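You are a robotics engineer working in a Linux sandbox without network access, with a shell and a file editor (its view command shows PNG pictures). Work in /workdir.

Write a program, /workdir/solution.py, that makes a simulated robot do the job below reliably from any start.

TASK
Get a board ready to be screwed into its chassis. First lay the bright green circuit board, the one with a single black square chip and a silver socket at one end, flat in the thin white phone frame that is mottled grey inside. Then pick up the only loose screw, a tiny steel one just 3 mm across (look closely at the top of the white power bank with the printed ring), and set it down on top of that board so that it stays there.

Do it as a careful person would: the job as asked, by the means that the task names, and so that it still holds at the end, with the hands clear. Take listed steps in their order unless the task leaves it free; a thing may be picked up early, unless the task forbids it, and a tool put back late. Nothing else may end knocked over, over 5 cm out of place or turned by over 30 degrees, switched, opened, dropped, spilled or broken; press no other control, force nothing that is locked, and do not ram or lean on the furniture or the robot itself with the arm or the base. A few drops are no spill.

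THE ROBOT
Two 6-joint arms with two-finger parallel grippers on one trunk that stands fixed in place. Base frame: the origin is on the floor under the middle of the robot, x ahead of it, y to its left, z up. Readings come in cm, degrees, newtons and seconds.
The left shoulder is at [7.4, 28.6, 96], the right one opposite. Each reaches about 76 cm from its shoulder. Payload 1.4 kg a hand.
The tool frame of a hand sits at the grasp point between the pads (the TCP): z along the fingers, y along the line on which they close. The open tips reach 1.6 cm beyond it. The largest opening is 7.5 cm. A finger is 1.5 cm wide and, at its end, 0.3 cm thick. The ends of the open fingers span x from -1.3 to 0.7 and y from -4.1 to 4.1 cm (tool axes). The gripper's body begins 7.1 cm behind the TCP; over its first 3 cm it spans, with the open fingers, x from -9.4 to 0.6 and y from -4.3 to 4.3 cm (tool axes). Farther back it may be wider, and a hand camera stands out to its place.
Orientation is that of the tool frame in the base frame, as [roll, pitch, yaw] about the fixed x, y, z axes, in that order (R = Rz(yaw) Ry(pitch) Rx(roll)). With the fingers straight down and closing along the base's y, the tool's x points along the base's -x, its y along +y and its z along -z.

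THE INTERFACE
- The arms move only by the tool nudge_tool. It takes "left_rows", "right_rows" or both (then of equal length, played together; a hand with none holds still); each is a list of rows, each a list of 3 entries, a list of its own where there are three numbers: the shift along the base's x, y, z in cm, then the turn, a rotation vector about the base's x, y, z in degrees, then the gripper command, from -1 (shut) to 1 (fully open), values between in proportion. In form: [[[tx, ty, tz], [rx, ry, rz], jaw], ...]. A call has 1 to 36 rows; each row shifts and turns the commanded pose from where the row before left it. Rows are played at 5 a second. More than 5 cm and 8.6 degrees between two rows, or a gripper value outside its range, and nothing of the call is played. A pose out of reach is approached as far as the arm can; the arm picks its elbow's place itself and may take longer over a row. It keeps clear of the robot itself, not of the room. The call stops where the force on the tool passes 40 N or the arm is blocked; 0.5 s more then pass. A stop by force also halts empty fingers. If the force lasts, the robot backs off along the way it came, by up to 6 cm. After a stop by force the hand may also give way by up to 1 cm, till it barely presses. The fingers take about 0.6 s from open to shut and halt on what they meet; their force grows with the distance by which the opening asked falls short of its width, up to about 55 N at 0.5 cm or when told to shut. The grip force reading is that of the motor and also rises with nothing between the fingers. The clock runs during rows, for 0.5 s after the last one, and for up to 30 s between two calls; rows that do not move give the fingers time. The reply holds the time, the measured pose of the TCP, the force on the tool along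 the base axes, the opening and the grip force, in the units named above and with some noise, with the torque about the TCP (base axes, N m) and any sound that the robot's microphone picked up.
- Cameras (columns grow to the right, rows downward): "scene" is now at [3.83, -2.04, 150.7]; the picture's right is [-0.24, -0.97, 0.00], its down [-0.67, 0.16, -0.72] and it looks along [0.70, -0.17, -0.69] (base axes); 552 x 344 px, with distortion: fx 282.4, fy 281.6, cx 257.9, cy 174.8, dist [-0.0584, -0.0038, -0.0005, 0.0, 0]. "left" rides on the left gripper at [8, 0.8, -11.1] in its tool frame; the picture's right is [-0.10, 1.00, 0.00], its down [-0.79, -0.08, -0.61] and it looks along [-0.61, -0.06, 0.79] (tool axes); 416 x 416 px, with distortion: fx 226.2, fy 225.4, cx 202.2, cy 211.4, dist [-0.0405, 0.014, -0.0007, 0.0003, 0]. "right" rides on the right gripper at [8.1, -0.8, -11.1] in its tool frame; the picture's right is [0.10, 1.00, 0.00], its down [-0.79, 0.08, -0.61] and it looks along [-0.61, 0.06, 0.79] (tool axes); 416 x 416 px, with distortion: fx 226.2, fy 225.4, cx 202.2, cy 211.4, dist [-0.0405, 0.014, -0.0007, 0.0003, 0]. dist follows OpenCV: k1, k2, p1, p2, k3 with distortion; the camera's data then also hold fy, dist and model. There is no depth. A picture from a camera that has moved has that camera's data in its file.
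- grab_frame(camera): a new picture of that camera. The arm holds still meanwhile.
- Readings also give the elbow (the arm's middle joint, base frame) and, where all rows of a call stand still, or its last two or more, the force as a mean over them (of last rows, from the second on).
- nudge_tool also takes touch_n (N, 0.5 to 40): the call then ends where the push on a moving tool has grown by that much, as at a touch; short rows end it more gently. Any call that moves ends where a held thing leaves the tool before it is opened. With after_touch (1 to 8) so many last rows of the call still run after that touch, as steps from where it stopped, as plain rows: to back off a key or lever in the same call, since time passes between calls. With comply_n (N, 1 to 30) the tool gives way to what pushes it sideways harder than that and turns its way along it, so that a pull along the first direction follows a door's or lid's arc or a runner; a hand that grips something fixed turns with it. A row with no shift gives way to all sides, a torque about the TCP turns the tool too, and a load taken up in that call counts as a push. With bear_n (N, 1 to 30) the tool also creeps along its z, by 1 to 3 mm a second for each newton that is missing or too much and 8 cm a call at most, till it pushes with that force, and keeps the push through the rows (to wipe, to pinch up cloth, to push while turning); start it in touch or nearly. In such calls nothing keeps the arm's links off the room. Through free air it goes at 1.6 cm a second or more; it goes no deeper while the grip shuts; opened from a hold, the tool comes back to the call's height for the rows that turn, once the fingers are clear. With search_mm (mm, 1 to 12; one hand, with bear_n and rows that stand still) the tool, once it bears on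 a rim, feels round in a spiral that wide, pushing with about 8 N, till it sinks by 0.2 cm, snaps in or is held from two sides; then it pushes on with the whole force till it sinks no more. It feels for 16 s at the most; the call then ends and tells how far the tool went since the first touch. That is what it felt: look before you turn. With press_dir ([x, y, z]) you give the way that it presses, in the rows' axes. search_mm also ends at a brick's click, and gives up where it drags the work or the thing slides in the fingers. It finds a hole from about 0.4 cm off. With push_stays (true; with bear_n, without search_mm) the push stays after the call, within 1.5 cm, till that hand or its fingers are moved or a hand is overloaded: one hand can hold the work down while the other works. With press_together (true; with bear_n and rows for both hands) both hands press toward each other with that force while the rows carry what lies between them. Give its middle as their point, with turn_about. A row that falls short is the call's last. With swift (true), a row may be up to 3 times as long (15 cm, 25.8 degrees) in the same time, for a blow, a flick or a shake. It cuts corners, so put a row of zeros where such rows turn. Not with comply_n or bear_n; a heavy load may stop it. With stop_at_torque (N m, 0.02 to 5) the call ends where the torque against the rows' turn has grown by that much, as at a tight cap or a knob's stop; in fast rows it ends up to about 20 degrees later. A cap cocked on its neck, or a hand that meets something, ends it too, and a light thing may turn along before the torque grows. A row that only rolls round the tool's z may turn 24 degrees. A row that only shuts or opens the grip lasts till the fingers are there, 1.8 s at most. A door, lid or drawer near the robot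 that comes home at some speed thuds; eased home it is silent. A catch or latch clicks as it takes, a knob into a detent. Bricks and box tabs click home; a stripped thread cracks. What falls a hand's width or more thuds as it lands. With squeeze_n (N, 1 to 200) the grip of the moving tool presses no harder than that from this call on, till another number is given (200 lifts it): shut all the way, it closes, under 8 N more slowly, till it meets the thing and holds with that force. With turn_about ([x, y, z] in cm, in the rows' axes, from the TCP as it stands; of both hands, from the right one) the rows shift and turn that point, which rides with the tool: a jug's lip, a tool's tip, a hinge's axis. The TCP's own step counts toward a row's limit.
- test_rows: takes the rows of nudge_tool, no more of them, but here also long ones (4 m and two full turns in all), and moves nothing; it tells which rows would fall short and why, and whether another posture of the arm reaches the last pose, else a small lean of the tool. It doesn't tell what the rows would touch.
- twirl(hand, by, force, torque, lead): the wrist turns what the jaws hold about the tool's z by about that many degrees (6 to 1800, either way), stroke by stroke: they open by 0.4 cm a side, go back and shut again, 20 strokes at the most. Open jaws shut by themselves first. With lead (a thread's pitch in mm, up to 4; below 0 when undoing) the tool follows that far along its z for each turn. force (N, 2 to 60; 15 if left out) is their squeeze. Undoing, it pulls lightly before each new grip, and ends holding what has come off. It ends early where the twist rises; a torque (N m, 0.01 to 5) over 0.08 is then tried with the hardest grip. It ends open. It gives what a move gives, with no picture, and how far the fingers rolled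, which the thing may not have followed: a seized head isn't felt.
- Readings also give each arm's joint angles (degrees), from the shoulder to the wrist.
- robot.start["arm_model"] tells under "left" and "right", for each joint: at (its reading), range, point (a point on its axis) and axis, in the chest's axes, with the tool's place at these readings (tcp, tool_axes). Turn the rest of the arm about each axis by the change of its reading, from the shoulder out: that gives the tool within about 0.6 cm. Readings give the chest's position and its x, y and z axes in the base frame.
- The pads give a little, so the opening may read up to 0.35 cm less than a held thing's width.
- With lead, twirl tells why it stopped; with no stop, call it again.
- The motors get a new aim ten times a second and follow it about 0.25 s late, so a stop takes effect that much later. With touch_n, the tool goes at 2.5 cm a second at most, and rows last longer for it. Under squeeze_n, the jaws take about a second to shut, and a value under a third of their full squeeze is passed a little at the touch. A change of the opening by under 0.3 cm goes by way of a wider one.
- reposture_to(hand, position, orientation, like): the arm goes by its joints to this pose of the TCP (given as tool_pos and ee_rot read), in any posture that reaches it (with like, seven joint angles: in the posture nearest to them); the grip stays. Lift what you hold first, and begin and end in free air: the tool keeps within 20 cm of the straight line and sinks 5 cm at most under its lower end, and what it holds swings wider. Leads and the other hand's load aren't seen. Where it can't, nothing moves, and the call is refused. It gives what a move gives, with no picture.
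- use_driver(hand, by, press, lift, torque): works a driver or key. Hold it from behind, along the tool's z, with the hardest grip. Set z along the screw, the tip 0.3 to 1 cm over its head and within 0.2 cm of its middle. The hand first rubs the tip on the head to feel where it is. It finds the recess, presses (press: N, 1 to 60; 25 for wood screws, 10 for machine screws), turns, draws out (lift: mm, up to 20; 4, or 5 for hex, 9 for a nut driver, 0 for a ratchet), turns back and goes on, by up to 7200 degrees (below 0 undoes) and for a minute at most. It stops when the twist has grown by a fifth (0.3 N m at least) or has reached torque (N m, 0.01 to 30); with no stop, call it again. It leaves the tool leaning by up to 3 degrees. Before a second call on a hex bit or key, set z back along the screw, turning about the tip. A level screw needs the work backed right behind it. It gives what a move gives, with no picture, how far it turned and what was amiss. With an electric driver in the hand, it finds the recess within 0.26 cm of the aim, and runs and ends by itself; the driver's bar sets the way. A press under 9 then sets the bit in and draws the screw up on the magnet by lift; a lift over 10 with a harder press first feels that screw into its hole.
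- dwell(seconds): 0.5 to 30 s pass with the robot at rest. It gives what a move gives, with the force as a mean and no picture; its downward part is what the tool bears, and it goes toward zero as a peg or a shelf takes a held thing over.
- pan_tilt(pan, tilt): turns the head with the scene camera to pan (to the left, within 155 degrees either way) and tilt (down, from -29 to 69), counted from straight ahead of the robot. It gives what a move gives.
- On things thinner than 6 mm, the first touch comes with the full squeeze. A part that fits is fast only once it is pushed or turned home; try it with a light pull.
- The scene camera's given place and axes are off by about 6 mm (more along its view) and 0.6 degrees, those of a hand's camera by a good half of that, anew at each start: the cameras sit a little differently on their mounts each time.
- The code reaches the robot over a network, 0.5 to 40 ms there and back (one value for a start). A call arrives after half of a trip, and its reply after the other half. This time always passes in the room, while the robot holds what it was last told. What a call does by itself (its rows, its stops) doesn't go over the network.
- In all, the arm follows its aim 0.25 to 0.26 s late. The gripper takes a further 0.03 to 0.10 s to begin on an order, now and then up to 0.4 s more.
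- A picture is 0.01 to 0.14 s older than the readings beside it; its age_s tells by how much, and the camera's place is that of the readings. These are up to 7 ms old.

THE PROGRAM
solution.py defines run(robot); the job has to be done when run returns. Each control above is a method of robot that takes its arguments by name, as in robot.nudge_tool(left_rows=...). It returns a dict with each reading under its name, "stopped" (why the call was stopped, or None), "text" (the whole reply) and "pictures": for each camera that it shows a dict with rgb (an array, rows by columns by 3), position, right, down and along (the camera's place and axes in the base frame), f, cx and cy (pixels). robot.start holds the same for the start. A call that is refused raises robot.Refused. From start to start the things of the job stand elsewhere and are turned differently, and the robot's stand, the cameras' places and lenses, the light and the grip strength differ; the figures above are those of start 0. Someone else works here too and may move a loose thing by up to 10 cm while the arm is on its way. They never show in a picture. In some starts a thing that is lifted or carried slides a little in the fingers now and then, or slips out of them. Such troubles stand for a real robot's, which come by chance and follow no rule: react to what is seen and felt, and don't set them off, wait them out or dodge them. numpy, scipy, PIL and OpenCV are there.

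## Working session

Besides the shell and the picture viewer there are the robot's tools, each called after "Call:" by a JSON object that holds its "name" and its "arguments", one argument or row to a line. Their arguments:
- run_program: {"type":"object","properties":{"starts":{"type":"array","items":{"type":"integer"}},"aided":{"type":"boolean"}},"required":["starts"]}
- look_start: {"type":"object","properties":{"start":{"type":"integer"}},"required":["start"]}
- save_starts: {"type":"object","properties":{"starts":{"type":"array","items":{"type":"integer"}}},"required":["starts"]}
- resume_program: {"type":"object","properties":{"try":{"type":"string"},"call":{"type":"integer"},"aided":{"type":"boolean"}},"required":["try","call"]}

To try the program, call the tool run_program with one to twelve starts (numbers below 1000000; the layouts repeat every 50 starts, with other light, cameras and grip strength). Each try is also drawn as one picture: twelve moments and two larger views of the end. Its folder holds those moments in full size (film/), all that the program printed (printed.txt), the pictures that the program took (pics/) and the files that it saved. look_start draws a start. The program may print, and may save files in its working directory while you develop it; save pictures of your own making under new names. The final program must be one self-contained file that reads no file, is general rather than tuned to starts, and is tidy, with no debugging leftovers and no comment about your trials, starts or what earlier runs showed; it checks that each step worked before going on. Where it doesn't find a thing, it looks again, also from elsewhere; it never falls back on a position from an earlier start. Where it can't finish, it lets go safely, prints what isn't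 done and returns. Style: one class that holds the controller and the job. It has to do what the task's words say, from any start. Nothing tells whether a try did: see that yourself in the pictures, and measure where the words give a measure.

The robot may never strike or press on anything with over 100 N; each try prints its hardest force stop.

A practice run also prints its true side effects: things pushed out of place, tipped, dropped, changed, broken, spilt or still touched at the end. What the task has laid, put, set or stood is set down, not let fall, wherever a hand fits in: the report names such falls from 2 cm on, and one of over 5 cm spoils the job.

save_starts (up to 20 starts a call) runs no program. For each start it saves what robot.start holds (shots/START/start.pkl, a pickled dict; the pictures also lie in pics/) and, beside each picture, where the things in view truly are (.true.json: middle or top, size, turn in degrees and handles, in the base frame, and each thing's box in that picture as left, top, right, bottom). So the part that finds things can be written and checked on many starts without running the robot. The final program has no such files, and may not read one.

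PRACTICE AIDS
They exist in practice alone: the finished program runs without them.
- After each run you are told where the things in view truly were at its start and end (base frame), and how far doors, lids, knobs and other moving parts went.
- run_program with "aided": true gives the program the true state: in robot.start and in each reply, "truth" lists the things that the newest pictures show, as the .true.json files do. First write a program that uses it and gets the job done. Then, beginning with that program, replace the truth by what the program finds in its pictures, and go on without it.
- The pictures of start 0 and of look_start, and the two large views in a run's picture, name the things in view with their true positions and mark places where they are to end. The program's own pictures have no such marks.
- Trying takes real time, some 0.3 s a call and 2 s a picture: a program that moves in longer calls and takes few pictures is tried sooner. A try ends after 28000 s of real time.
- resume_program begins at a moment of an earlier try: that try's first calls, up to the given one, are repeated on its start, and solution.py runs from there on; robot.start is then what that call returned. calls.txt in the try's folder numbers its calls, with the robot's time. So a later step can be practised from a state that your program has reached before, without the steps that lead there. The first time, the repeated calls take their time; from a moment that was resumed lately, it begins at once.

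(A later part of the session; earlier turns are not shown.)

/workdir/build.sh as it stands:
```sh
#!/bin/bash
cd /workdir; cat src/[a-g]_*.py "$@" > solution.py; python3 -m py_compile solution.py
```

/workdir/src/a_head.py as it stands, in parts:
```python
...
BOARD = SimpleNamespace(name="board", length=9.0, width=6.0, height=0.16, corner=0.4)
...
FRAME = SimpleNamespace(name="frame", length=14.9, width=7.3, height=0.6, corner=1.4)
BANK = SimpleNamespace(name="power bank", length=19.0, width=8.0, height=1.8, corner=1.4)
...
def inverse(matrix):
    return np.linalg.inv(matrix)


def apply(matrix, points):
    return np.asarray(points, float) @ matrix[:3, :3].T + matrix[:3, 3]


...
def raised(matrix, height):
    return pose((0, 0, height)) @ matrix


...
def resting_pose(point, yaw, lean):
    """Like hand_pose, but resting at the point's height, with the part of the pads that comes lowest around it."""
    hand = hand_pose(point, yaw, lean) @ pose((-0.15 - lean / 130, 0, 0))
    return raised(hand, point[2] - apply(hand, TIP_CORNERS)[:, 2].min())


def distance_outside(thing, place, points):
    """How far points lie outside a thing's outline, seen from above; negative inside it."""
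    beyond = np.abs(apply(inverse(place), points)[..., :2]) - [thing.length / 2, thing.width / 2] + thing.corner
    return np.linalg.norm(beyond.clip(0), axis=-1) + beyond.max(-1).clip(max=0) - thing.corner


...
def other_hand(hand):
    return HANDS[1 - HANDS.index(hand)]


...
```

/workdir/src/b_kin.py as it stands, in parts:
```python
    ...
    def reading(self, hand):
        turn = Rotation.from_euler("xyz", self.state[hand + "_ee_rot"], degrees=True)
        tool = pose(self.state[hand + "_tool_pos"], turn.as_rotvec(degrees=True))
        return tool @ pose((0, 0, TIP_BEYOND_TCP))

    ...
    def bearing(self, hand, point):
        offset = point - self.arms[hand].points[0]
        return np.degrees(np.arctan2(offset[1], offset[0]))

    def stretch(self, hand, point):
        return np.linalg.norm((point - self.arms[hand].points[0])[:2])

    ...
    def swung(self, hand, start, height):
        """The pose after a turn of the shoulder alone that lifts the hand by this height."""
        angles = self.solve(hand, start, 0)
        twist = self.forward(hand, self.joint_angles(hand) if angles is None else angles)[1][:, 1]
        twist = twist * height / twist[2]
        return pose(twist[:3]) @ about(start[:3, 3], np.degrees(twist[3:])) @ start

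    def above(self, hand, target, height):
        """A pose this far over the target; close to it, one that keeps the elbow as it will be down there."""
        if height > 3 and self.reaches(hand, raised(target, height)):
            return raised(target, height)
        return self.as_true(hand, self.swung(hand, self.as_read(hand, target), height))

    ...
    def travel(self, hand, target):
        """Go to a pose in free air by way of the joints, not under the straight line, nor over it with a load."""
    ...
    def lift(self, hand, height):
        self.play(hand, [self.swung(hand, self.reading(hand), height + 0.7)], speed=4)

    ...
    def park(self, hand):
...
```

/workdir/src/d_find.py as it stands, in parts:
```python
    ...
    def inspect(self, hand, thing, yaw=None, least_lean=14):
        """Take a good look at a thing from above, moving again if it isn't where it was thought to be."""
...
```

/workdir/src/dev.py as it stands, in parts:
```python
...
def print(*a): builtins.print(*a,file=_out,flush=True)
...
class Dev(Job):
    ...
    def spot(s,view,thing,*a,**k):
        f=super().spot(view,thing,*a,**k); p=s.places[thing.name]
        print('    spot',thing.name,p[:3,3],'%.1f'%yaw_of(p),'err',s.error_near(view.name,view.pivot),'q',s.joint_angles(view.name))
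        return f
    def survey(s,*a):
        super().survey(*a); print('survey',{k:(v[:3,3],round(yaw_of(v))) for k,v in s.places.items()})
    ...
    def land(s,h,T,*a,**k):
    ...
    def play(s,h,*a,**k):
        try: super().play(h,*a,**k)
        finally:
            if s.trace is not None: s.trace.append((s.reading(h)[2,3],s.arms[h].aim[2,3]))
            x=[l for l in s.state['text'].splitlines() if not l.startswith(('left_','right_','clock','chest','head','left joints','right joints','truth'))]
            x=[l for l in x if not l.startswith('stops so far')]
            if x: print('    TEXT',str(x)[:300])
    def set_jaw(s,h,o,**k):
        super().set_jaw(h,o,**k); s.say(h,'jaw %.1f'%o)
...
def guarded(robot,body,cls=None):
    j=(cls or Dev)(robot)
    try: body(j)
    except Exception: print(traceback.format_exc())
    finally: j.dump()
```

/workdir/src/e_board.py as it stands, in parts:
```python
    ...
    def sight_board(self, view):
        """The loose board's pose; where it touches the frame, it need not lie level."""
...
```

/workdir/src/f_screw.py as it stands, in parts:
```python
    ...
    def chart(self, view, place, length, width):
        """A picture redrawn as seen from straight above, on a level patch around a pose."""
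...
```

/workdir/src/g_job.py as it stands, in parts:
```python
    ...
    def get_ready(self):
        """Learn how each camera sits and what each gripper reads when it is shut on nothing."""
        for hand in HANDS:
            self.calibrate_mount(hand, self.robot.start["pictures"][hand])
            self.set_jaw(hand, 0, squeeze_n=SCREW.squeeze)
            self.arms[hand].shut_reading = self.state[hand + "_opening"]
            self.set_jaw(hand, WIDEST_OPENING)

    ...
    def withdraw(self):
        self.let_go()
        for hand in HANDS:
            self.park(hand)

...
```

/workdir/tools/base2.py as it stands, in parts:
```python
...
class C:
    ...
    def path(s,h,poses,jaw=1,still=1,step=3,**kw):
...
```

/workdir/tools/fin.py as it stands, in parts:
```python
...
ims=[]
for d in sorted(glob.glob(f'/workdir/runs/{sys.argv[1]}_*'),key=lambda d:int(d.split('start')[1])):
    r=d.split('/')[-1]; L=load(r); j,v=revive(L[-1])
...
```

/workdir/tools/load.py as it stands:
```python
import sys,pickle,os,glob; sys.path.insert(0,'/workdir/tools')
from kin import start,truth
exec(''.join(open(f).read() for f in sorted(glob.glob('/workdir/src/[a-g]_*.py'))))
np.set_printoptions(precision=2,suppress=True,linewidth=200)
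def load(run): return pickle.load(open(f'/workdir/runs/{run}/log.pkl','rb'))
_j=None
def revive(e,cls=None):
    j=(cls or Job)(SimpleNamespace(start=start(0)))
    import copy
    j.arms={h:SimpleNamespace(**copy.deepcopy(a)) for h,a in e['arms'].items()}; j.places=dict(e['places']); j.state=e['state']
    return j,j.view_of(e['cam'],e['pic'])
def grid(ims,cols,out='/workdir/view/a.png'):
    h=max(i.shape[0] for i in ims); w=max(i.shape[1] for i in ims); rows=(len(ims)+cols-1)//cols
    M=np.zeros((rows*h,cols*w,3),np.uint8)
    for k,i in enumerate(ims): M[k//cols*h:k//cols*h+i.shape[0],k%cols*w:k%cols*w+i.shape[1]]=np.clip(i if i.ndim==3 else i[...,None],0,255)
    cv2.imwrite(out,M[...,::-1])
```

Call:
{"name": "run_program", "arguments": {
  "starts": [5,13,19,28,6,24],
  "aided": true
}}

```text
start 5: the program ran to its end; ended at 978 s after 623 calls; force stops 0; side effects: none; picture: runs/036_start5/film.png
truly, at the start (base frame, cm): charging board middle [49.2, -19.9, 76.3], turned 150.0 degrees; white phone frame middle [56.6, -4.7, 76.3], turned -165.0 degrees; wireless power bank middle [47.9, 15.0, 76.9], turned 0.0 degrees; power bank button middle [50.4, 6.9, 77.9], slid to -0.0 (shut 0.0, open 0.2); red opened phone middle [68.5, 7.0, 76.4], turned -90.0 degrees
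truly, at the end (base frame, cm): charging board middle [49.2, -19.9, 76.3], turned 150.0 degrees; white phone frame middle [56.6, -4.7, 76.3], turned -165.0 degrees; wireless power bank middle [47.9, 14.9, 76.9], turned 0.0 degrees; power bank button middle [50.4, 6.8, 77.9], slid to -0.0 (shut 0.0, open 0.2)
truly, parts that move: power bank button slides from 0 (shut) to 2 (open) mm: -0 at the start, -0 to -0 on the way, -0 at the end; hot plate power button slides from 0 (shut) to 2 (open) mm: -0 at the start, -0 to -0 on the way, -0 at the end; hot plate dial turns from -50 (shut) to 50 (open) degrees: -50 at the start, -50 to -50 on the way, -50 at the end; charger lid turns from 0 (shut) to 105 (open) degrees: -0 at the start, -0 to -0 on the way, -0 at the end; charger power button slides from 0 (shut) to 2 (open) mm: -0 at the start, -0 to -0 on the way, -0 at the end

start 13: the program ran to its end; ended at 699 s after 435 calls; force stops 0; side effects: loose screw tipped; loose screw on the floor; picture: runs/036_start13/film.png
truly, at the start (base frame, cm): charging board middle [48.6, -29.5, 76.3], turned -152.0 degrees; white phone frame middle [66.5, -6.5, 76.3], turned 87.0 degrees; power bank button middle [50.4, 6.9, 77.9], slid to -0.0 (shut 0.0, open 0.2); wireless power bank middle [47.9, 15.0, 76.9], turned 0.0 degrees; red opened phone middle [68.5, 7.0, 76.4], turned -90.0 degrees
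truly, at the end (base frame, cm): charging board middle [48.6, -29.5, 76.3], turned -152.0 degrees; white phone frame middle [66.5, -6.5, 76.3], turned 87.0 degrees; wireless power bank middle [47.9, 15.0, 76.9], turned 0.0 degrees; power bank button middle [50.4, 6.9, 77.9], slid to -0.0 (shut 0.0, open 0.2)
truly, parts that move: power bank button slides from 0 (shut) to 2 (open) mm: -0 at the start, -0 to -0 on the way, -0 at the end; hot plate power button slides from 0 (shut) to 2 (open) mm: -0 at the start, -0 to -0 on the way, -0 at the end; hot plate dial turns from -50 (shut) to 50 (open) degrees: -50 at the start, -50 to -50 on the way, -50 at the end; alcohol spray bottle trigger turns from 0 (shut) to 20 (open) degrees: -0 at the start, -0 to -0 on the way, -0 at the end; charger lid turns from 0 (shut) to 105 (open) degrees: -0 at the start, -0 to -0 on the way, -0 at the end; charger power button slides from 0 (shut) to 2 (open) mm: -0 at the start, -0 to -0 on the way, -0 at the end

start 19: the program ran to its end; ended at 1444 s after 926 calls; force stops 0; side effects: none; picture: runs/036_start19/film.png
truly, at the start (base frame, cm): charging board middle [39.3, -29.7, 76.3], turned 34.0 degrees; white phone frame middle [62.9, -11.8, 76.3], turned -86.0 degrees; wireless power bank middle [47.9, 10.0, 76.9], turned 0.0 degrees; power bank button middle [50.4, 1.9, 77.9], slid to -0.0 (shut 0.0, open 0.2); red opened phone middle [68.5, 2.0, 76.4], turned -90.0 degrees
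truly, at the end (base frame, cm): charging board middle [39.3, -29.7, 76.3], turned 34.0 degrees; white phone frame middle [62.9, -11.8, 76.3], turned -86.0 degrees; wireless power bank middle [47.9, 10.0, 76.9], turned 0.0 degrees
truly, parts that move: power bank button slides from 0 (shut) to 2 (open) mm: -0 at the start, -0 to -0 on the way, -0 at the end; hot plate dial turns from -50 (shut) to 50 (open) degrees: -50 at the start, -50 to -50 on the way, -50 at the end; hot plate power button slides from 0 (shut) to 2 (open) mm: -0 at the start, -0 to -0 on the way, -0 at the end

start 28: the program ran to its end; ended at 574 s after 349 calls; force stops 0; side effects: loose screw tipped; picture: runs/036_start28/film.png
truly, at the start (base frame, cm): charging board middle [43.9, -26.6, 76.3], turned 20.0 degrees; white phone frame middle [60.8, -11.9, 76.3], turned -158.0 degrees; wireless power bank middle [47.9, 10.0, 76.9], turned 0.0 degrees; power bank button middle [50.4, 1.9, 77.9], slid to -0.0 (shut 0.0, open 0.2); red opened phone middle [68.5, 2.0, 76.4], turned -90.0 degrees
truly, at the end (base frame, cm): charging board middle [43.9, -26.6, 76.3], turned 20.0 degrees; white phone frame middle [60.8, -11.9, 76.3], turned -158.0 degrees; wireless power bank middle [47.8, 9.9, 76.9], turned 0.0 degrees
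truly, parts that move: power bank button slides from 0 (shut) to 2 (open) mm: -0 at the start, -0 to -0 on the way, -0 at the end; hot plate dial turns from -50 (shut) to 50 (open) degrees: -50 at the start, -50 to -50 on the way, -50 at the end; hot plate power button slides from 0 (shut) to 2 (open) mm: -0 at the start, -0 to -0 on the way, -0 at the end; charger lid turns from 0 (shut) to 105 (open) degrees: -0 at the start, -0 to -0 on the way, -0 at the end; alcohol spray bottle trigger turns from 0 (shut) to 20 (open) degrees: -0 at the start, -0 to -0 on the way, -0 at the end; charger power button slides from 0 (shut) to 2 (open) mm: -0 at the start, -0 to -0 on the way, -0 at the end

start 6: the program ran to its end; ended at 243 s after 142 calls; force stops 0; side effects: none; picture: runs/036_start6/film.png
truly, at the start (base frame, cm): charging board middle [47.6, -18.7, 76.3], turned -64.0 degrees; white phone frame middle [64.8, -8.8, 76.3], turned -108.0 degrees; power bank button middle [50.4, 6.9, 77.9], slid to -0.0 (shut 0.0, open 0.2); wireless power bank middle [47.9, 15.0, 76.9], turned 0.0 degrees
truly, at the end (base frame, cm): charging board middle [47.6, -18.7, 76.3], turned -64.0 degrees; white phone frame middle [64.8, -8.8, 76.3], turned -108.0 degrees; wireless power bank middle [47.9, 15.0, 76.9], turned 0.0 degrees
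truly, parts that move: power bank button slides from 0 (shut) to 2 (open) mm: -0 at the start, -0 to -0 on the way, -0 at the end; hot plate power button slides from 0 (shut) to 2 (open) mm: -0 at the start, -0 to -0 on the way, -0 at the end; hot plate dial turns from -50 (shut) to 50 (open) degrees: -50 at the start, -50 to -50 on the way, -50 at the end; charger lid turns from 0 (shut) to 105 (open) degrees: -0 at the start, -0 to -0 on the way, -0 at the end; charger power button slides from 0 (shut) to 2 (open) mm: -0 at the start, -0 to -0 on the way, -0 at the end; alcohol spray bottle trigger turns from 0 (shut) to 20 (open) degrees: -0 at the start, -0 to -0 on the way, -0 at the end

start 24: the program ran to its end; ended at 1279 s after 847 calls; force stops 0; side effects: none; picture: runs/036_start24/film.png
truly, at the start (base frame, cm): charging board middle [37.6, -15.4, 76.3], turned -170.0 degrees; white phone frame middle [61.6, -11.4, 76.3], turned -66.0 degrees; wireless power bank middle [47.9, 10.0, 76.9], turned 0.0 degrees; power bank button middle [50.4, 1.9, 77.9], slid to -0.0 (shut 0.0, open 0.2); red opened phone middle [68.5, 2.0, 76.4], turned -90.0 degrees
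truly, at the end (base frame, cm): charging board middle [37.6, -15.4, 76.3], turned -170.0 degrees; white phone frame middle [61.6, -11.4, 76.3], turned -66.0 degrees; wireless power bank middle [47.9, 10.0, 76.9], turned 0.0 degrees
truly, parts that move: power bank button slides from 0 (shut) to 2 (open) mm: -0 at the start, -0 to -0 on the way, -0 at the end; hot plate power button slides from 0 (shut) to 2 (open) mm: -0 at the start, -0 to -0 on the way, -0 at the end; hot plate dial turns from -50 (shut) to 50 (open) degrees: -50 at the start, -50 to -50 on the way, -50 at the end
```

```bash
cd /workdir; cat > tools/cyc.py <<'EOF'
import sys,glob,re,numpy as np
rows=[]
for run in sys.argv[1:]:
  for d in sorted(glob.glob(f'/workdir/runs/{run}_*')):
    C=[l for l in open(d+'/out.txt') if l.startswith('CYCLE')]
    print(d[14:],len(C),[l[:50] for l in open(d+'/out.txt') if l.startswith('TROUBLE')])
    was=[(re.search(r'was \[(\d*)\]',l)[1] or '?') for l in C]+['?']
    for k,l in enumerate(C):
        lean=int(l.split()[3]); loc=[float(v) for v in re.search(r'loc \[(.*?)\]',l)[1].split()]
        g,dx,dz=re.search(r'(\S+) dx (\S+) dz (\S+)',l).groups(); x=loc[0]-float(dx)
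        m=re.search(r'from (\S+) to (\S+)',l); put=re.search(r'put (\d+)',l)
        ev=[w for w in ('STOP-left','STOP-force','THUD','SLIP','LOST') if w in l]
        if m and float(m[2])>.9: ev.append('from%s/to%s'%m.groups())
        if was[k+1] not in '0?': ev.append('TIP+%d'%(int(put[1])-lean if put else 0))
        if was[k] not in '0?': ev.append('wastipped')
        rows.append(((.6-x)*np.tan(np.radians(lean)),lean,x,float(g.split('/')[0]),float(dz),ev,was[k+1],d.split('start')[1]))
for lo,hi in ((-9,.06),(.06,.09),(.09,.12),(.12,.15),(.15,.18),(.18,.21),(.21,9)):
    R=[r for r in rows if lo<=r[0]<hi]
    print('h',lo,hi,'n',len(R),'head',sum(r[3]>.15 for r in R),'climb',sum(r[4]>.04 for r in R),'seen upright',sum(r[6]=='0' for r in R),'|','; '.join('s%s L%d x%.2f %.2f %s'%(r[7],r[1],r[2],r[3],' '.join(r[5])) for r in R if r[5]))
EOF
python3 tools/cyc.py 036
```

```text
036_start13 8 []
036_start19 20 ['TROUBLE0 the screw is no longer where it was\n']
036_start24 20 []
036_start28 5 []
036_start5 12 ['TROUBLE the screw is no longer where it was\n', 'TROUBLE the screw is no longer where it was\n', 'TROUBLE the screw is no longer where it was\n', 'TROUBLE the screw is no longer where it was\n']
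036_start6 1 ['TROUBLE the screw is no longer where it was\n']
h -9 0.06 n 11 head 3 climb 3 seen upright 2 | s13 L16 x0.55 0.00 from0.2/to1.2; s13 L20 x0.59 0.00 THUD LOST; s24 L20 x0.69 0.00 from0.5/to2.6; s24 L16 x0.54 0.24 SLIP from4.1/to5.9; s24 L20 x0.60 0.00 from0.4/to2.7
h 0.06 0.09 n 14 head 7 climb 4 seen upright 5 | s13 L8 x0.04 0.00 from0.4/to2.8; s19 L20 x0.36 0.23 wastipped; s19 L8 x0.04 0.23 TIP+20; s19 L8 x-0.02 0.23 TIP+12; s19 L12 x0.31 0.00 from0.6/to2.3 wastipped; s24 L16 x0.31 0.22 SLIP from0.5/to3.2
h 0.09 0.12 n 13 head 4 climb 2 seen upright 5 | s19 L12 x0.07 0.00 from5.9/to4.0 TIP+28; s19 L16 x0.28 0.26 wastipped; s19 L16 x0.28 0.26 TIP+12 wastipped; s28 L8 x-0.12 0.25 from22.4/to20.9
h 0.12 0.15 n 15 head 3 climb 2 seen upright 2 | s13 L12 x-0.01 0.00 from0.4/to3.1; s19 L8 x-0.32 0.23 TIP+12 wastipped; s19 L16 x0.14 0.00 from0.7/to3.3 wastipped; s19 L20 x0.21 0.07 from0.8/to1.2
h 0.15 0.18 n 11 head 1 climb 1 seen upright 4 | s28 L16 x0.02 0.00 from0.2/to2.9
h 0.18 0.21 n 0 head 0 climb 0 seen upright 0 | 
h 0.21 9 n 2 head 0 climb 0 seen upright 0 | s5 L20 x-0.11 0.00 from0.2/to1.7; s5 L12 x-0.44 0.00 from4.0/to4.1
```

```bash
cd /workdir && cat > tools/cyc2.py <<'EOF'
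import sys,re; sys.path.insert(0,'/workdir/tools')
from load import *
ims=[]; rows=[]
for d in sorted(glob.glob(f'/workdir/runs/{sys.argv[1]}_*')):
    r=d.split('/')[-1]; L=load(r); o=open(d+'/out.txt').read().splitlines(); C=[i for i,l in enumerate(o) if l.startswith('CYCLE')]
    was=[(re.search(r'was \[(\d*)\]',o[i])[1] or '?') for i in C]+['?']
    for k,i in enumerate(C):
        l=o[i]; idx=int(re.search(r'#(\d+)',l)[1]); lean=int(l.split()[3]); loc=[float(v) for v in re.search(r'loc \[(.*?)\]',l)[1].split()]
        g,dx,dz=re.search(r'(\S+) dx (\S+) dz (\S+)',l).groups(); m=re.search(r'from (\S+) to (\S+)',l)
        seg=o[(C[k-1] if k else 0):i]; a=[x for x in seg if ' jaw 0.9' in x][-1]; b=[x for x in seg[:seg.index(a)] if 'landed' in x][-1]
        P=lambda x:np.array([float(v) for v in re.search(r'true \[(.*?)\]',x)[1].split()])
        e=L[idx-1]; j,v=revive(e); drift=v.hand[:3,:3].T@(P(a)-P(b))
        bad='LOST' if 'LOST' in l else 'slip' if 'SLIP' in l else ('stay' if float(m[1])<1 else 'flick') if float(m[2])>1.0 else 'TIP' if was[k+1] not in '0?' else 'ok'
        if was[k] not in '0?': continue
        rows.append((bad,r[9:],lean,loc[0],drift[0],float(dx),loc[1],loc[1]-drift[1],loc[2],g,float(dz)))
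for b in sorted(rows,key=lambda b:(b[0]=='ok',b[2],b[3])):
    if b[0]!='ok': print('%5s s%s L%d x%.2f dx%.2f/%.2f y%.2f/%.2f roll%.1f %s dz%.2f'%b)
ok=[b for b in rows if b[0]=='ok']; A=np.array([b[2:9] for b in ok]); print(len(ok),'ok: mean',A.mean(0),'sd',A.std(0),'|y|',np.abs(A[:,5]).mean())
for lean in (8,12,16,20): print(lean,' '.join('%.2f%s'%(b[3]-b[5],'h' if float(b[9][:4])>.15 else '') for b in sorted(ok,key=lambda b:b[3]-b[5]) if abs(b[2]-lean)<2))
EOF
python3 tools/cyc2.py 036
```

```text
 stay s13 L8 x-0.33 dx-0.20/-0.37 y0.03/-0.04 roll-0.1 0.00/26 dz0.15
flick s28 L8 x-0.12 dx0.00/-0.00 y-0.09/-0.10 roll0.1 0.25/9 dz0.00
  TIP s19 L8 x-0.10 dx-0.01/-0.08 y0.05/0.28 roll0.2 0.23/9 dz-0.01
  TIP s19 L8 x-0.05 dx-0.10/-0.09 y0.11/0.07 roll0.0 0.23/9 dz-0.01
 stay s13 L12 x-0.35 dx-0.21/-0.34 y0.07/-0.02 roll0.0 0.00/36 dz0.13
flick s5 L12 x-0.28 dx0.16/0.16 y0.25/0.27 roll-0.1 0.00/55 dz0.01
flick s19 L12 x0.06 dx0.00/-0.01 y0.04/0.04 roll-0.0 0.00/18 dz0.08
 stay s13 L16 x-0.04 dx-0.27/-0.59 y0.06/0.01 roll-0.0 0.00/0 dz0.23
 stay s28 L16 x0.01 dx0.06/-0.01 y-0.27/-0.29 roll0.1 0.00/42 dz0.08
 slip s24 L16 x0.32 dx-0.01/0.01 y0.13/0.14 roll-0.1 0.22/11 dz-0.00
 slip s24 L16 x0.34 dx-0.12/-0.20 y0.03/-0.04 roll-0.1 0.24/8 dz-0.02
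 stay s5 L20 x-0.00 dx0.09/0.11 y-0.04/0.12 roll0.8 0.00/42 dz0.02
 stay s19 L20 x0.07 dx-0.14/-0.14 y0.16/0.25 roll0.2 0.07/0 dz0.00
 LOST s13 L20 x0.17 dx-0.41/-0.42 y-0.04/-0.12 roll-0.0 0.00/29 dz0.00
 stay s24 L20 x0.28 dx-0.29/-0.41 y0.17/0.30 roll0.0 0.00/42 dz-0.02
 stay s24 L20 x0.35 dx-0.01/-0.25 y0.36/0.31 roll-0.5 0.00/31 dz0.36
44 ok: mean [13.32 -0.04 -0.07 -0.1   0.08  0.08  0.05] sd [4.45 0.22 0.09 0.11 0.1  0.14 0.22] |y| 0.1310838185274291
8 -0.48 -0.39 -0.31 -0.28 -0.26 -0.25 -0.17 -0.15 -0.14 -0.11 -0.08 -0.06 0.12
12 -0.21 -0.17 -0.16 -0.15 -0.06h -0.03 -0.01h 0.18h 0.18 0.25 0.31h
16 0.00 0.10 0.13 0.14 0.15 0.27 0.34 0.42 0.43h 0.46
20 0.11 0.16h 0.17 0.31h 0.38h 0.41 0.45h 0.46 0.49
```

```bash
cd /workdir && cat > /tmp/t11.py <<'EOF'
def body(j):
    j.get_ready(); j.survey()
    for h,P,lean in (('left',(40,2,76),10),('right',(44,-4,76),16),('left',tuple(apply(j.places['power bank'],(0,0,1.8))+[0,5.5,0]),16)):
      try:
        j.park(other_hand(h)); j.inspect(h,BANK); P=np.array(P,float); a=j.arms[h]
        while P[2]==76 and min(distance_outside(t,j.places[t.name],P) for t in (BANK,FRAME,BOARD))<3.5: P[0]-=.5
        T=resting_pose(P,j.bearing(h,P),lean); j.set_jaw(h,3); j.travel(h,j.above(h,T,3))
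        for rep in range(2):
            j.land(h,T,(1,1),0.8); z0=j.reading(h); R=[]; 
            for k in range(12):
                j.play(h,[j.swung(h,a.aim,.15)],speed=2.5,rest=2); r=j.reading(h); R.append('%.2f'%(r-z0)[2,3])
                if (r-z0)[2,3]>.3: break
            print('HOVER',h[0],lean,'lag %.2f'%(r-a.aim)[2,3],*R)
            j.lift(h,1.2)
        for up in (0,.06,.12):
            j.land(h,T,(1,1),0.8); z0=j.reading(h); 
            for k in range(20):
                if (j.reading(h)-z0)[2,3]>=up: break
                j.play(h,[j.swung(h,a.aim,.1)],speed=2.5,rest=2)
            z1=j.reading(h); D=lambda:np.round(apply(inverse(z1),j.reading(h)[:3,3]),2)
            j.set_jaw(h,.9); d1=D(); o=j.state[h+'_opening']; j.set_jaw(h,0,squeeze_n=8)
            print('SHUT',h[0],'up %.2f'%(z1-z0)[2,3],k,d1,o,D()); j.lift(h,1.2); j.set_jaw(h,3)
      except RuntimeError as e: print('TROUBLE',e)
    j.withdraw()
def run(robot): guarded(robot,body)
EOF
./build.sh src/dev.py /tmp/t11.py
```

```text
(no output)
```

Call:
{"name": "run_program", "arguments": {
  "starts": [13,19]
}}

```text
start 13: the program ran to its end; ended at 425 s after 298 calls; force stops 0; side effects: none; picture: runs/037_start13/film.png
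truly, at the start (base frame, cm): charging board middle [48.6, -29.5, 76.3], turned -152.0 degrees; white phone frame middle [66.5, -6.5, 76.3], turned 87.0 degrees; power bank button middle [50.4, 6.9, 77.9], slid to -0.0 (shut 0.0, open 0.2); wireless power bank middle [47.9, 15.0, 76.9], turned 0.0 degrees; red opened phone middle [68.5, 7.0, 76.4], turned -90.0 degrees
truly, at the end (base frame, cm): charging board middle [48.6, -29.5, 76.3], turned -152.0 degrees; white phone frame middle [66.5, -6.5, 76.3], turned 87.0 degrees; wireless power bank middle [47.9, 15.0, 76.9], turned 0.0 degrees; power bank button middle [50.4, 6.9, 77.9], slid to -0.0 (shut 0.0, open 0.2)
truly, parts that move: power bank button slides from 0 (shut) to 2 (open) mm: -0 at the start, -0 to -0 on the way, -0 at the end; hot plate power button slides from 0 (shut) to 2 (open) mm: -0 at the start, -0 to -0 on the way, -0 at the end; hot plate dial turns from -50 (shut) to 50 (open) degrees: -50 at the start, -50 to -50 on the way, -50 at the end

start 19: the program ran to its end; ended at 435 s after 303 calls; force stops 0; side effects: none; picture: runs/037_start19/film.png
truly, at the start (base frame, cm): charging board middle [39.3, -29.7, 76.3], turned 34.0 degrees; white phone frame middle [62.9, -11.8, 76.3], turned -86.0 degrees; wireless power bank middle [47.9, 10.0, 76.9], turned 0.0 degrees; power bank button middle [50.4, 1.9, 77.9], slid to -0.0 (shut 0.0, open 0.2); red opened phone middle [68.5, 2.0, 76.4], turned -90.0 degrees
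truly, at the end (base frame, cm): charging board middle [39.3, -29.7, 76.3], turned 34.0 degrees; white phone frame middle [62.9, -11.8, 76.3], turned -86.0 degrees; wireless power bank middle [47.9, 9.9, 76.9], turned 0.0 degrees
truly, parts that move: power bank button slides from 0 (shut) to 2 (open) mm: -0 at the start, -0 to -0 on the way, -0 at the end; hot plate dial turns from -50 (shut) to 50 (open) degrees: -50 at the start, -50 to -50 on the way, -50 at the end; hot plate power button slides from 0 (shut) to 2 (open) mm: -0 at the start, -0 to -0 on the way, -0 at the end
```

```bash
cd /workdir && grep -h "^HOVER\|^SHUT\|^TROUBLE\|Error" runs/037_*/out.txt
```

```text
HOVER l 10 lag -0.65 0.01 0.03 0.05 0.04 0.07 0.08 0.09 0.25 0.26 0.28 0.47
HOVER l 10 lag -0.69 0.00 0.00 0.02 0.02 0.04 0.07 0.08 0.10 0.10 0.24 0.42
SHUT l up 0.00 0 [-0.08  0.12  0.01] 0.8 [-0.03  0.14 -0.  ]
SHUT l up 0.11 6 [-0.03  0.02 -0.01] 0.86 [-0.04 -0.01 -0.01]
SHUT l up 0.12 11 [0.04 0.02 0.01] 0.93 [0.05 0.03 0.02]
HOVER r 16 lag -0.63 0.00 0.02 0.03 0.05 0.05 0.06 0.07 0.09 0.24 0.33
HOVER r 16 lag -0.63 0.01 0.02 0.03 0.04 0.05 0.08 0.09 0.10 0.11 0.33
SHUT r up 0.00 0 [0.01 0.01 0.03] 0.93 [0.01 0.01 0.03]
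SHUT r up 0.09 10 [0.18 0.03 0.01] 0.8 [ 0.08 -0.01  0.05]
SHUT r up 0.13 15 [-0.15 -0.01 -0.11] 0.8 [-0.14 -0.   -0.12]
HOVER l 16 lag -0.63 0.00 0.02 0.03 0.05 0.08 0.09 0.10 0.12 0.14 0.25 0.46
HOVER l 16 lag -0.83 0.01 0.02 0.03 0.17 0.17 0.07 0.07 0.09 0.10 0.14 0.25 0.40
SHUT l up 0.00 0 [-0.    0.04  0.01] 0.8 [0.   0.01 0.01]
SHUT l up 0.07 7 [ 0.11  0.04 -0.05] 0.83 [-0.    0.05 -0.04]
SHUT l up 0.12 11 [ 0.   -0.01 -0.01] 1.06 [ 0.   -0.02 -0.01]
HOVER l 10 lag -0.75 0.01 0.02 0.03 0.03 0.07 0.07 0.08 0.10 0.24 0.25 0.38
HOVER l 10 lag -0.76 0.01 0.02 0.03 0.03 0.07 0.08 0.09 0.12 0.15 0.16 0.27 0.52
SHUT l up 0.00 0 [-0.    0.08  0.01] 0.88 [0.02 0.24 0.03]
SHUT l up 0.08 7 [ 0.02  0.02 -0.  ] 0.79 [ 0.02  0.02 -0.  ]
SHUT l up 0.12 10 [-0.07 -0.09  0.01] 1.0 [ 0.14 -0.05  0.02]
HOVER r 16 lag -0.67 0.01 0.01 0.01 0.02 0.02 0.03 0.05 0.06 0.09 0.32
HOVER r 16 lag -0.80 0.00 0.01 0.02 0.02 0.02 0.03 0.03 0.04 0.05 0.29 0.34
SHUT r up 0.00 0 [ 0.05 -0.11 -0.02] 0.82 [ 0.05 -0.22  0.01]
SHUT r up 0.08 12 [-0.    0.04 -0.02] 0.99 [-0.01  0.03 -0.03]
SHUT r up 0.38 15 [-0.   -0.04 -0.01] 1.0 [-0.01  0.01 -0.02]
HOVER l 16 lag -0.92 0.01 0.01 0.03 0.04 0.04 0.07 0.07 0.09 0.11 0.12 0.25 0.35
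HOVER l 16 lag -0.70 0.01 0.03 0.02 0.04 0.05 0.06 0.07 0.07 0.08 0.11 0.42
SHUT l up 0.00 0 [-0.03  0.1   0.02] 0.78 [-0.03  0.11  0.03]
SHUT l up 0.06 10 [ 0.13 -0.09 -0.03] 0.81 [ 0.14 -0.14 -0.04]
SHUT l up 0.17 14 [ 0.07 -0.02 -0.05] 0.88 [ 0.12 -0.   -0.06]
```

```bash
cd /workdir && grep -h "landed\|jaw 0.9\|jaw 0.0\|^CYCLE\|trace" runs/036_start13/out.txt | awk '/^CYCLE/{n++} n>=1' | sed 's/miss \[[^]]*\] \[[^]]*\]//; s/z-floor.aim-floor//; s/  */ /g' | awk '/^CYCLE/{ for(i=1;i<=k;i++) if (b[i] ~ /jaw 0.9/) {print b[i-2]; print b[i-1]; print b[i]; print b[i+1]}; print $1,$4,$NF; k=0; next} {b[++k]=$0}' | cut -c1-140 | head -36
```

```text
CYCLE 8 0.6
 trace 1.23/0.80 1.10/0.45 1.08/0.10 1.04/-0.25 1.13/0.53
 landed l true [42.39 -2.97 76.48] lag [ 0.12 -0.22 0.6 ] [-0.4 -0.5 -0.2] F [-1.6, -0.1, 2.4] op 2.94 0.1 211.7
 jaw 0.9 l true [42.43 -3.02 76.48] lag [ 0.15 -0.27 0.61] [-0.5 -0.6 -0.2] F [0.07, 0.04, 2.49] op 0.77 0.0 214.7
 jaw 0.0 l true [42.5 -3.09 76.5 ] lag [ 0.23 -0.35 0.62] [-0.7 -0.8 -0.2] F [0.96, -1.06, 2.35] op 0.06 7.3 216.0
CYCLE 16 0.5
 trace 1.13/0.80 1.11/0.45 1.09/0.10 1.03/-0.25 1.02/-0.60 1.10/0.49
 landed l true [42.89 -4.86 76.43] lag [ 0.04 -0.28 0.61] [-0.3 -0.3 -0.2] F [-7.1, 7.4, 0.6] op 3.04 0.0 282.6
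 jaw 0.9 l true [43.1 -5.01 76.44] lag [ 0.25 -0.43 0.62] [-0.5 -0.7 -0.3] F [-0.24, 0.48, 2.47] op 0.86 0.4 284.9
 jaw 0.0 l true [43.05 -5. 76.43] lag [ 0.2 -0.42 0.61] [-0.5 -0.7 -0.3] F [-0.91, 0.84, 2.51] op 0.0 49.9 286.2
CYCLE 12 0.4
 trace 1.20/0.80 1.17/0.45 1.11/0.10 1.09/-0.25 1.17/0.58
 landed l true [42.52 -3.2 76.58] lag [ 0.11 -0.26 0.6 ] [-0.3 -0.5 -0.1] F [-1.9, 3.1, 2.6] op 3.01 0.1 333.9
 jaw 0.9 l true [42.59 -3.32 76.59] lag [ 0.17 -0.37 0.6 ] [-0.7 -0.7 -0.1] F [0.2, 0.15, 2.99] op 0.77 0.0 336.4
 jaw 0.0 l true [42.65 -3.35 76.62] lag [ 0.24 -0.4 0.63] [-0.8 -0.9 -0.1] F [2.12, -1.72, 2.83] op 0.06 7.3 337.7
CYCLE 20 0.3
 trace 0.90/0.80 0.87/0.45 0.85/0.10 0.84/-0.25 0.80/-0.60 0.94/0.27
 landed l true [42.72 -4.54 76.22] lag [ 0.12 -0.29 0.67] [-0.6 -0.6 -0.1] F [-6.2, 6.4, 1.1] op 3.04 0.0 395.3
 jaw 0.9 l true [42.92 -4.63 76.17] lag [ 0.31 -0.38 0.61] [-0.8 -0.7 -0. ] F [-1.43, 1.54, 2.23] op 1.02 0.1 397.8
 jaw 0.0 l true [43.11 -4.65 76.32] lag [ 0.51 -0.4 0.76] [-0.8 -1.1 -0.1] F [-0.04, 0.25, 2.36] op 0.0 26.3 399.4
CYCLE 8 2.8
 trace 1.26/0.80 1.24/0.45 1.21/0.10 1.21/-0.25 1.24/0.67
 landed l true [43.23 -4.61 76.61] lag [ 0.06 -0.25 0.57] [-0.2 -0.4 -0.1] F [-5.0, 4.3, 2.5] op 3.01 0.0 462.1
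 jaw 0.9 l true [43.47 -4.76 76.61] lag [ 0.31 -0.39 0.57] [-0.4 -0.9 -0.1] F [-4.07, 4.1, 1.94] op 0.77 0.0 464.5
 jaw 0.0 l true [43.69 -4.91 76.85] lag [ 0.53 -0.55 0.81] [-0.6 -1.2 -0.1] F [-0.75, 0.82, 2.89] op 0.0 0.1 465.8
CYCLE 16 1.2
 trace 1.19/0.80 1.16/0.45 1.11/0.10 1.09/-0.25 1.13/0.56
 landed l true [43.29 -4.29 76.45] lag [ 0.12 -0.23 0.57] [-0.3 -0.4 -0.1] F [-5.0, 4.6, 2.0] op 3.01 0.0 519.6
 jaw 0.9 l true [43.5 -4.36 76.49] lag [ 0.33 -0.3 0.6 ] [-0.3 -0.8 -0. ] F [0.48, 0.03, 2.59] op 0.96 0.4 522.6
 jaw 0.0 l true [43.56 -4.45 76.62] lag [ 0.39 -0.39 0.73] [-0.7 -0.8 0. ] F [-0.12, 0.43, 2.4] op 0.0 36.5 523.9
CYCLE 12 3.1
 trace 1.33/0.80 1.30/0.45 1.29/0.10 1.27/-0.25 1.30/0.73
 landed l true [43.75 -4.54 76.7 ] lag [ 0.11 -0.17 0.56] [-0.2 -0.4 -0.1] F [-5.6, 5.4, 2.9] op 3.01 0.2 575.8
 jaw 0.9 l true [44.11 -4.76 76.77] lag [ 0.47 -0.4 0.63] [-0.7 -1.1 -0. ] F [-1.73, 1.72, 2.25] op 0.99 0.1 578.5
 jaw 0.0 l true [44.1 -4.78 76.77] lag [ 0.46 -0.42 0.63] [-0.7 -1.1 -0. ] F [-0.51, 0.68, 2.29] op 0.0 28.7 579.9
CYCLE 20 LOST
```

```bash
cd /workdir && cat > /tmp/t12.py <<'EOF'
def body(j):
    j.get_ready(); j.survey(); rng=np.random.default_rng(1)
    for h,P,lean in (('left',(42,-4,76),12),('right',(44,-2,76),16),('left',tuple(apply(j.places['power bank'],(0,0,1.8))+[0,5.5,0]),16)):
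      try:
        j.park(other_hand(h)); j.inspect(h,BANK); P=np.array(P,float); a=j.arms[h]
        while P[2]==76 and min(distance_outside(t,j.places[t.name],P) for t in (BANK,FRAME,BOARD))<3.5: P[0]-=.5
        T=resting_pose(P,j.bearing(h,P),lean); j.set_jaw(h,3); j.travel(h,j.above(h,T,3))
        for rep in range(3):
          for press in (.6,.25,-.1):
            Q=P+[*rng.uniform(-.5,.5,2),0]; j.land(h,resting_pose(Q,j.bearing(h,Q),lean),(.4,.6),0.8); F=j.state[h+'_ft_force']
            if press<.6: j.play(h,[j.swung(h,j.reading(h),-j.stretch(h,Q)*np.radians(press))],rest=2)
            R=[]
            for k in range(3):
                z1=j.reading(h); j.set_jaw(h,.9); j.set_jaw(h,0,squeeze_n=8); R.append(apply(inverse(z1),j.reading(h)[:3,3])); j.set_jaw(h,3)
            print('DRIFT',h,press,round(float(np.hypot(*F[:2])),1),np.round(R,2).ravel().tolist()); j.lift(h,1.2)
      except RuntimeError as e: print('TROUBLE',e)
    j.withdraw()
def run(robot): guarded(robot,body)
EOF
./build.sh src/dev.py /tmp/t12.py
```

```text
(no output)
```

Call:
{"name": "run_program", "arguments": {
  "starts": [13,24,10],
  "aided": true
}}

```text
start 13: the program ran to its end; ended at 836 s after 517 calls; force stops 0; side effects: power bank was pushed out of place; picture: runs/038_start13/film.png
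truly, at the start (base frame, cm): charging board middle [48.6, -29.5, 76.3], turned -152.0 degrees; white phone frame middle [66.5, -6.5, 76.3], turned 87.0 degrees; power bank button middle [50.4, 6.9, 77.9], slid to -0.0 (shut 0.0, open 0.2); wireless power bank middle [47.9, 15.0, 76.9], turned 0.0 degrees; red opened phone middle [68.5, 7.0, 76.4], turned -90.0 degrees
truly, at the end (base frame, cm): charging board middle [48.6, -29.5, 76.3], turned -152.0 degrees; white phone frame middle [66.5, -6.5, 76.3], turned 87.0 degrees; wireless power bank middle [51.5, 26.2, 76.9], turned -6.0 degrees; power bank button middle [53.1, 17.9, 77.9], slid to -0.0 (shut 0.0, open 0.2)
truly, parts that move: power bank button slides from 0 (shut) to 2 (open) mm: -0 at the start, -0 to -0 on the way, -0 at the end; hot plate power button slides from 0 (shut) to 2 (open) mm: -0 at the start, -0 to -0 on the way, -0 at the end; hot plate dial turns from -50 (shut) to 50 (open) degrees: -50 at the start, -50 to -50 on the way, -50 at the end

start 24: the program ran to its end; ended at 790 s after 499 calls; force stops 0; side effects: power bank was pushed out of place; loose screw was dragged, not carried; picture: runs/038_start24/film.png
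truly, at the start (base frame, cm): charging board middle [37.6, -15.4, 76.3], turned -170.0 degrees; white phone frame middle [61.6, -11.4, 76.3], turned -66.0 degrees; wireless power bank middle [47.9, 10.0, 76.9], turned 0.0 degrees; power bank button middle [50.4, 1.9, 77.9], slid to -0.0 (shut 0.0, open 0.2); red opened phone middle [68.5, 2.0, 76.4], turned -90.0 degrees
truly, at the end (base frame, cm): charging board middle [37.6, -15.4, 76.3], turned -170.0 degrees; white phone frame middle [61.6, -11.4, 76.3], turned -66.0 degrees; wireless power bank middle [50.6, 17.5, 76.9], turned -5.0 degrees; power bank button middle [52.3, 9.2, 77.9], slid to -0.0 (shut 0.0, open 0.2)
truly, parts that move: power bank button slides from 0 (shut) to 2 (open) mm: -0 at the start, -0 to -0 on the way, -0 at the end; hot plate power button slides from 0 (shut) to 2 (open) mm: -0 at the start, -0 to -0 on the way, -0 at the end; hot plate dial turns from -50 (shut) to 50 (open) degrees: -50 at the start, -50 to -50 on the way, -50 at the end

start 10: the program ran to its end; ended at 800 s after 510 calls; force stops 0; side effects: loose screw tipped; power bank was pushed out of place; loose screw was dragged, not carried; picture: runs/038_start10/film.png
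truly, at the start (base frame, cm): charging board middle [42.5, -17.8, 76.3], turned 171.0 degrees; white phone frame middle [69.4, -8.6, 76.3], turned -107.0 degrees; wireless power bank middle [52.9, 15.0, 76.9], turned 0.0 degrees; power bank button middle [55.4, 6.9, 77.9], slid to -0.0 (shut 0.0, open 0.2)
truly, at the end (base frame, cm): charging board middle [42.5, -17.8, 76.3], turned 171.0 degrees; white phone frame middle [69.4, -8.6, 76.3], turned -107.0 degrees; wireless power bank middle [56.9, 27.4, 76.9], turned -7.0 degrees; power bank button middle [58.4, 19.1, 77.9], slid to -0.0 (shut 0.0, open 0.2)
truly, parts that move: power bank button slides from 0 (shut) to 2 (open) mm: -0 at the start, -0 to -0 on the way, -0 at the end; hot plate dial turns from -50 (shut) to 50 (open) degrees: -50 at the start, -50 to -50 on the way, -50 at the end; hot plate power button slides from 0 (shut) to 2 (open) mm: -0 at the start, -0 to -0 on the way, -0 at the end
```

```bash
cd /workdir; grep -h "^TROUBLE\|Error" runs/038_*/out.txt; python3 - <<'EOF'
import glob,numpy as np
np.set_printoptions(precision=2,suppress=True,linewidth=200)
R=[]
for f in glob.glob('/workdir/runs/038_*/out.txt'):
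    for l in open(f):
        if l.startswith('DRIFT'): p=l.split(None,4); R.append([float(p[2]),float(p[3])]+eval(p[4]))
R=np.array(R)
for p in (.6,.25,-.1):
    A=R[R[:,0]==p][:,1:]; print(p,len(A),'corr F',np.corrcoef(A[:,0],A[:,1])[0,1].round(2)); print('  mean',A[:,1:].mean(0)); print('  rms ',np.sqrt((A[:,1:]**2).mean(0))); print('  max ',np.abs(A[:,1:]).max(0))
EOF
```

```text
0.6 27 corr F -0.43
  mean [-0.05  0.06  0.04 -0.01  0.15  0.02 -0.02  0.16  0.02]
  rms  [0.08 0.14 0.04 0.07 0.5  0.03 0.06 0.73 0.03]
  max  [0.24 0.26 0.08 0.18 0.86 0.07 0.14 1.13 0.07]
0.25 27 corr F 0.21
  mean [-0.03  0.02  0.05 -0.01  0.06  0.01 -0.    0.09  0.02]
  rms  [0.12 0.08 0.08 0.05 0.25 0.05 0.06 0.35 0.03]
  max  [0.4  0.15 0.23 0.13 0.79 0.19 0.16 1.24 0.1 ]
-0.1 27 corr F -0.17
  mean [-0.04  0.02  0.03 -0.    0.06  0.02 -0.01  0.09  0.01]
  rms  [0.08 0.05 0.05 0.05 0.17 0.03 0.06 0.26 0.04]
  max  [0.24 0.15 0.13 0.16 0.57 0.07 0.16 0.94 0.13]
```

```bash
cd /workdir; grep -h "specks board" runs/033_start29/out.txt | head -4; grep -h "specks board" runs/03[123]_*/out.txt | grep -v "^$" | awk '{split($3,a,"@"); printf "%s ",a[1]}'; echo; python3 - <<'EOF'
import sys,re; sys.path.insert(0,'tools')
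from load import *
o=open('/workdir/runs/033_start29/out.txt').read().splitlines(); L=load('033_start29')
i=[k for k,l in enumerate(o) if 'specks board' in l][0]
last=lambda k:int([re.search(r'look#(\d+)',l)[1] for l in o[:k] if 'look#' in l][-1])
b=last([k for k,l in enumerate(o) if 'seated True' in l][0]); a=last(i); ims=[]
for n in (b,a):
    j,v=revive(L[n]); j.spot(v,FRAME); B=j.sight_board(v); eye=v.camera[:3,3]; ray=B[:3,3]-eye; B[:3,3]=eye+ray*(76.6-eye[2])/ray[2]
    c=j.chart(v,raised(B,.16),9,6); ims.append(cv2.resize(255*(c.rgb/np.percentile(c.rgb,99.5)).clip(0,1)**.8,None,fx=3,fy=3,interpolation=cv2.INTER_CUBIC)); print(n,v.name,eye-B[:3,3])
grid(ims,2)
EOF
```

```text
    specks board 3.0@[ 63.3 -10. ] 2.0@[68.4 -9.2] 1.8@[64.6 -8.4]
    specks board 2.8@[66.9 -9.4] 2.3@[63.3 -9.9] 1.9@[62.4 -8.8]
    specks board 2.8@[ 63.3 -10. ] 2.5@[ 66.5 -10. ] 2.2@[68.6 -9.6]
    specks board 2.8@[63.3 -9.9] 2.6@[60.7 -8.3] 2.6@[64.6 -8.3]
15.5 10.7 18.7 14.6 20.4 19.8 20.7 12.4 12.2 1.1 16.3 16.5 16.7 17.3 17.7 18.7 19.3 18.1 3.0 2.8 2.8 2.8 3.1 3.1 2.8 3.5 3.0 2.6 3.3 2.7 2.7 2.3 4.0 3.3 2.6 2.0 2.0 15.7 16.4 17.6 
8 right [-15.18  -5.16  13.45]
42 right [-15.14  -5.07  13.05]
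```

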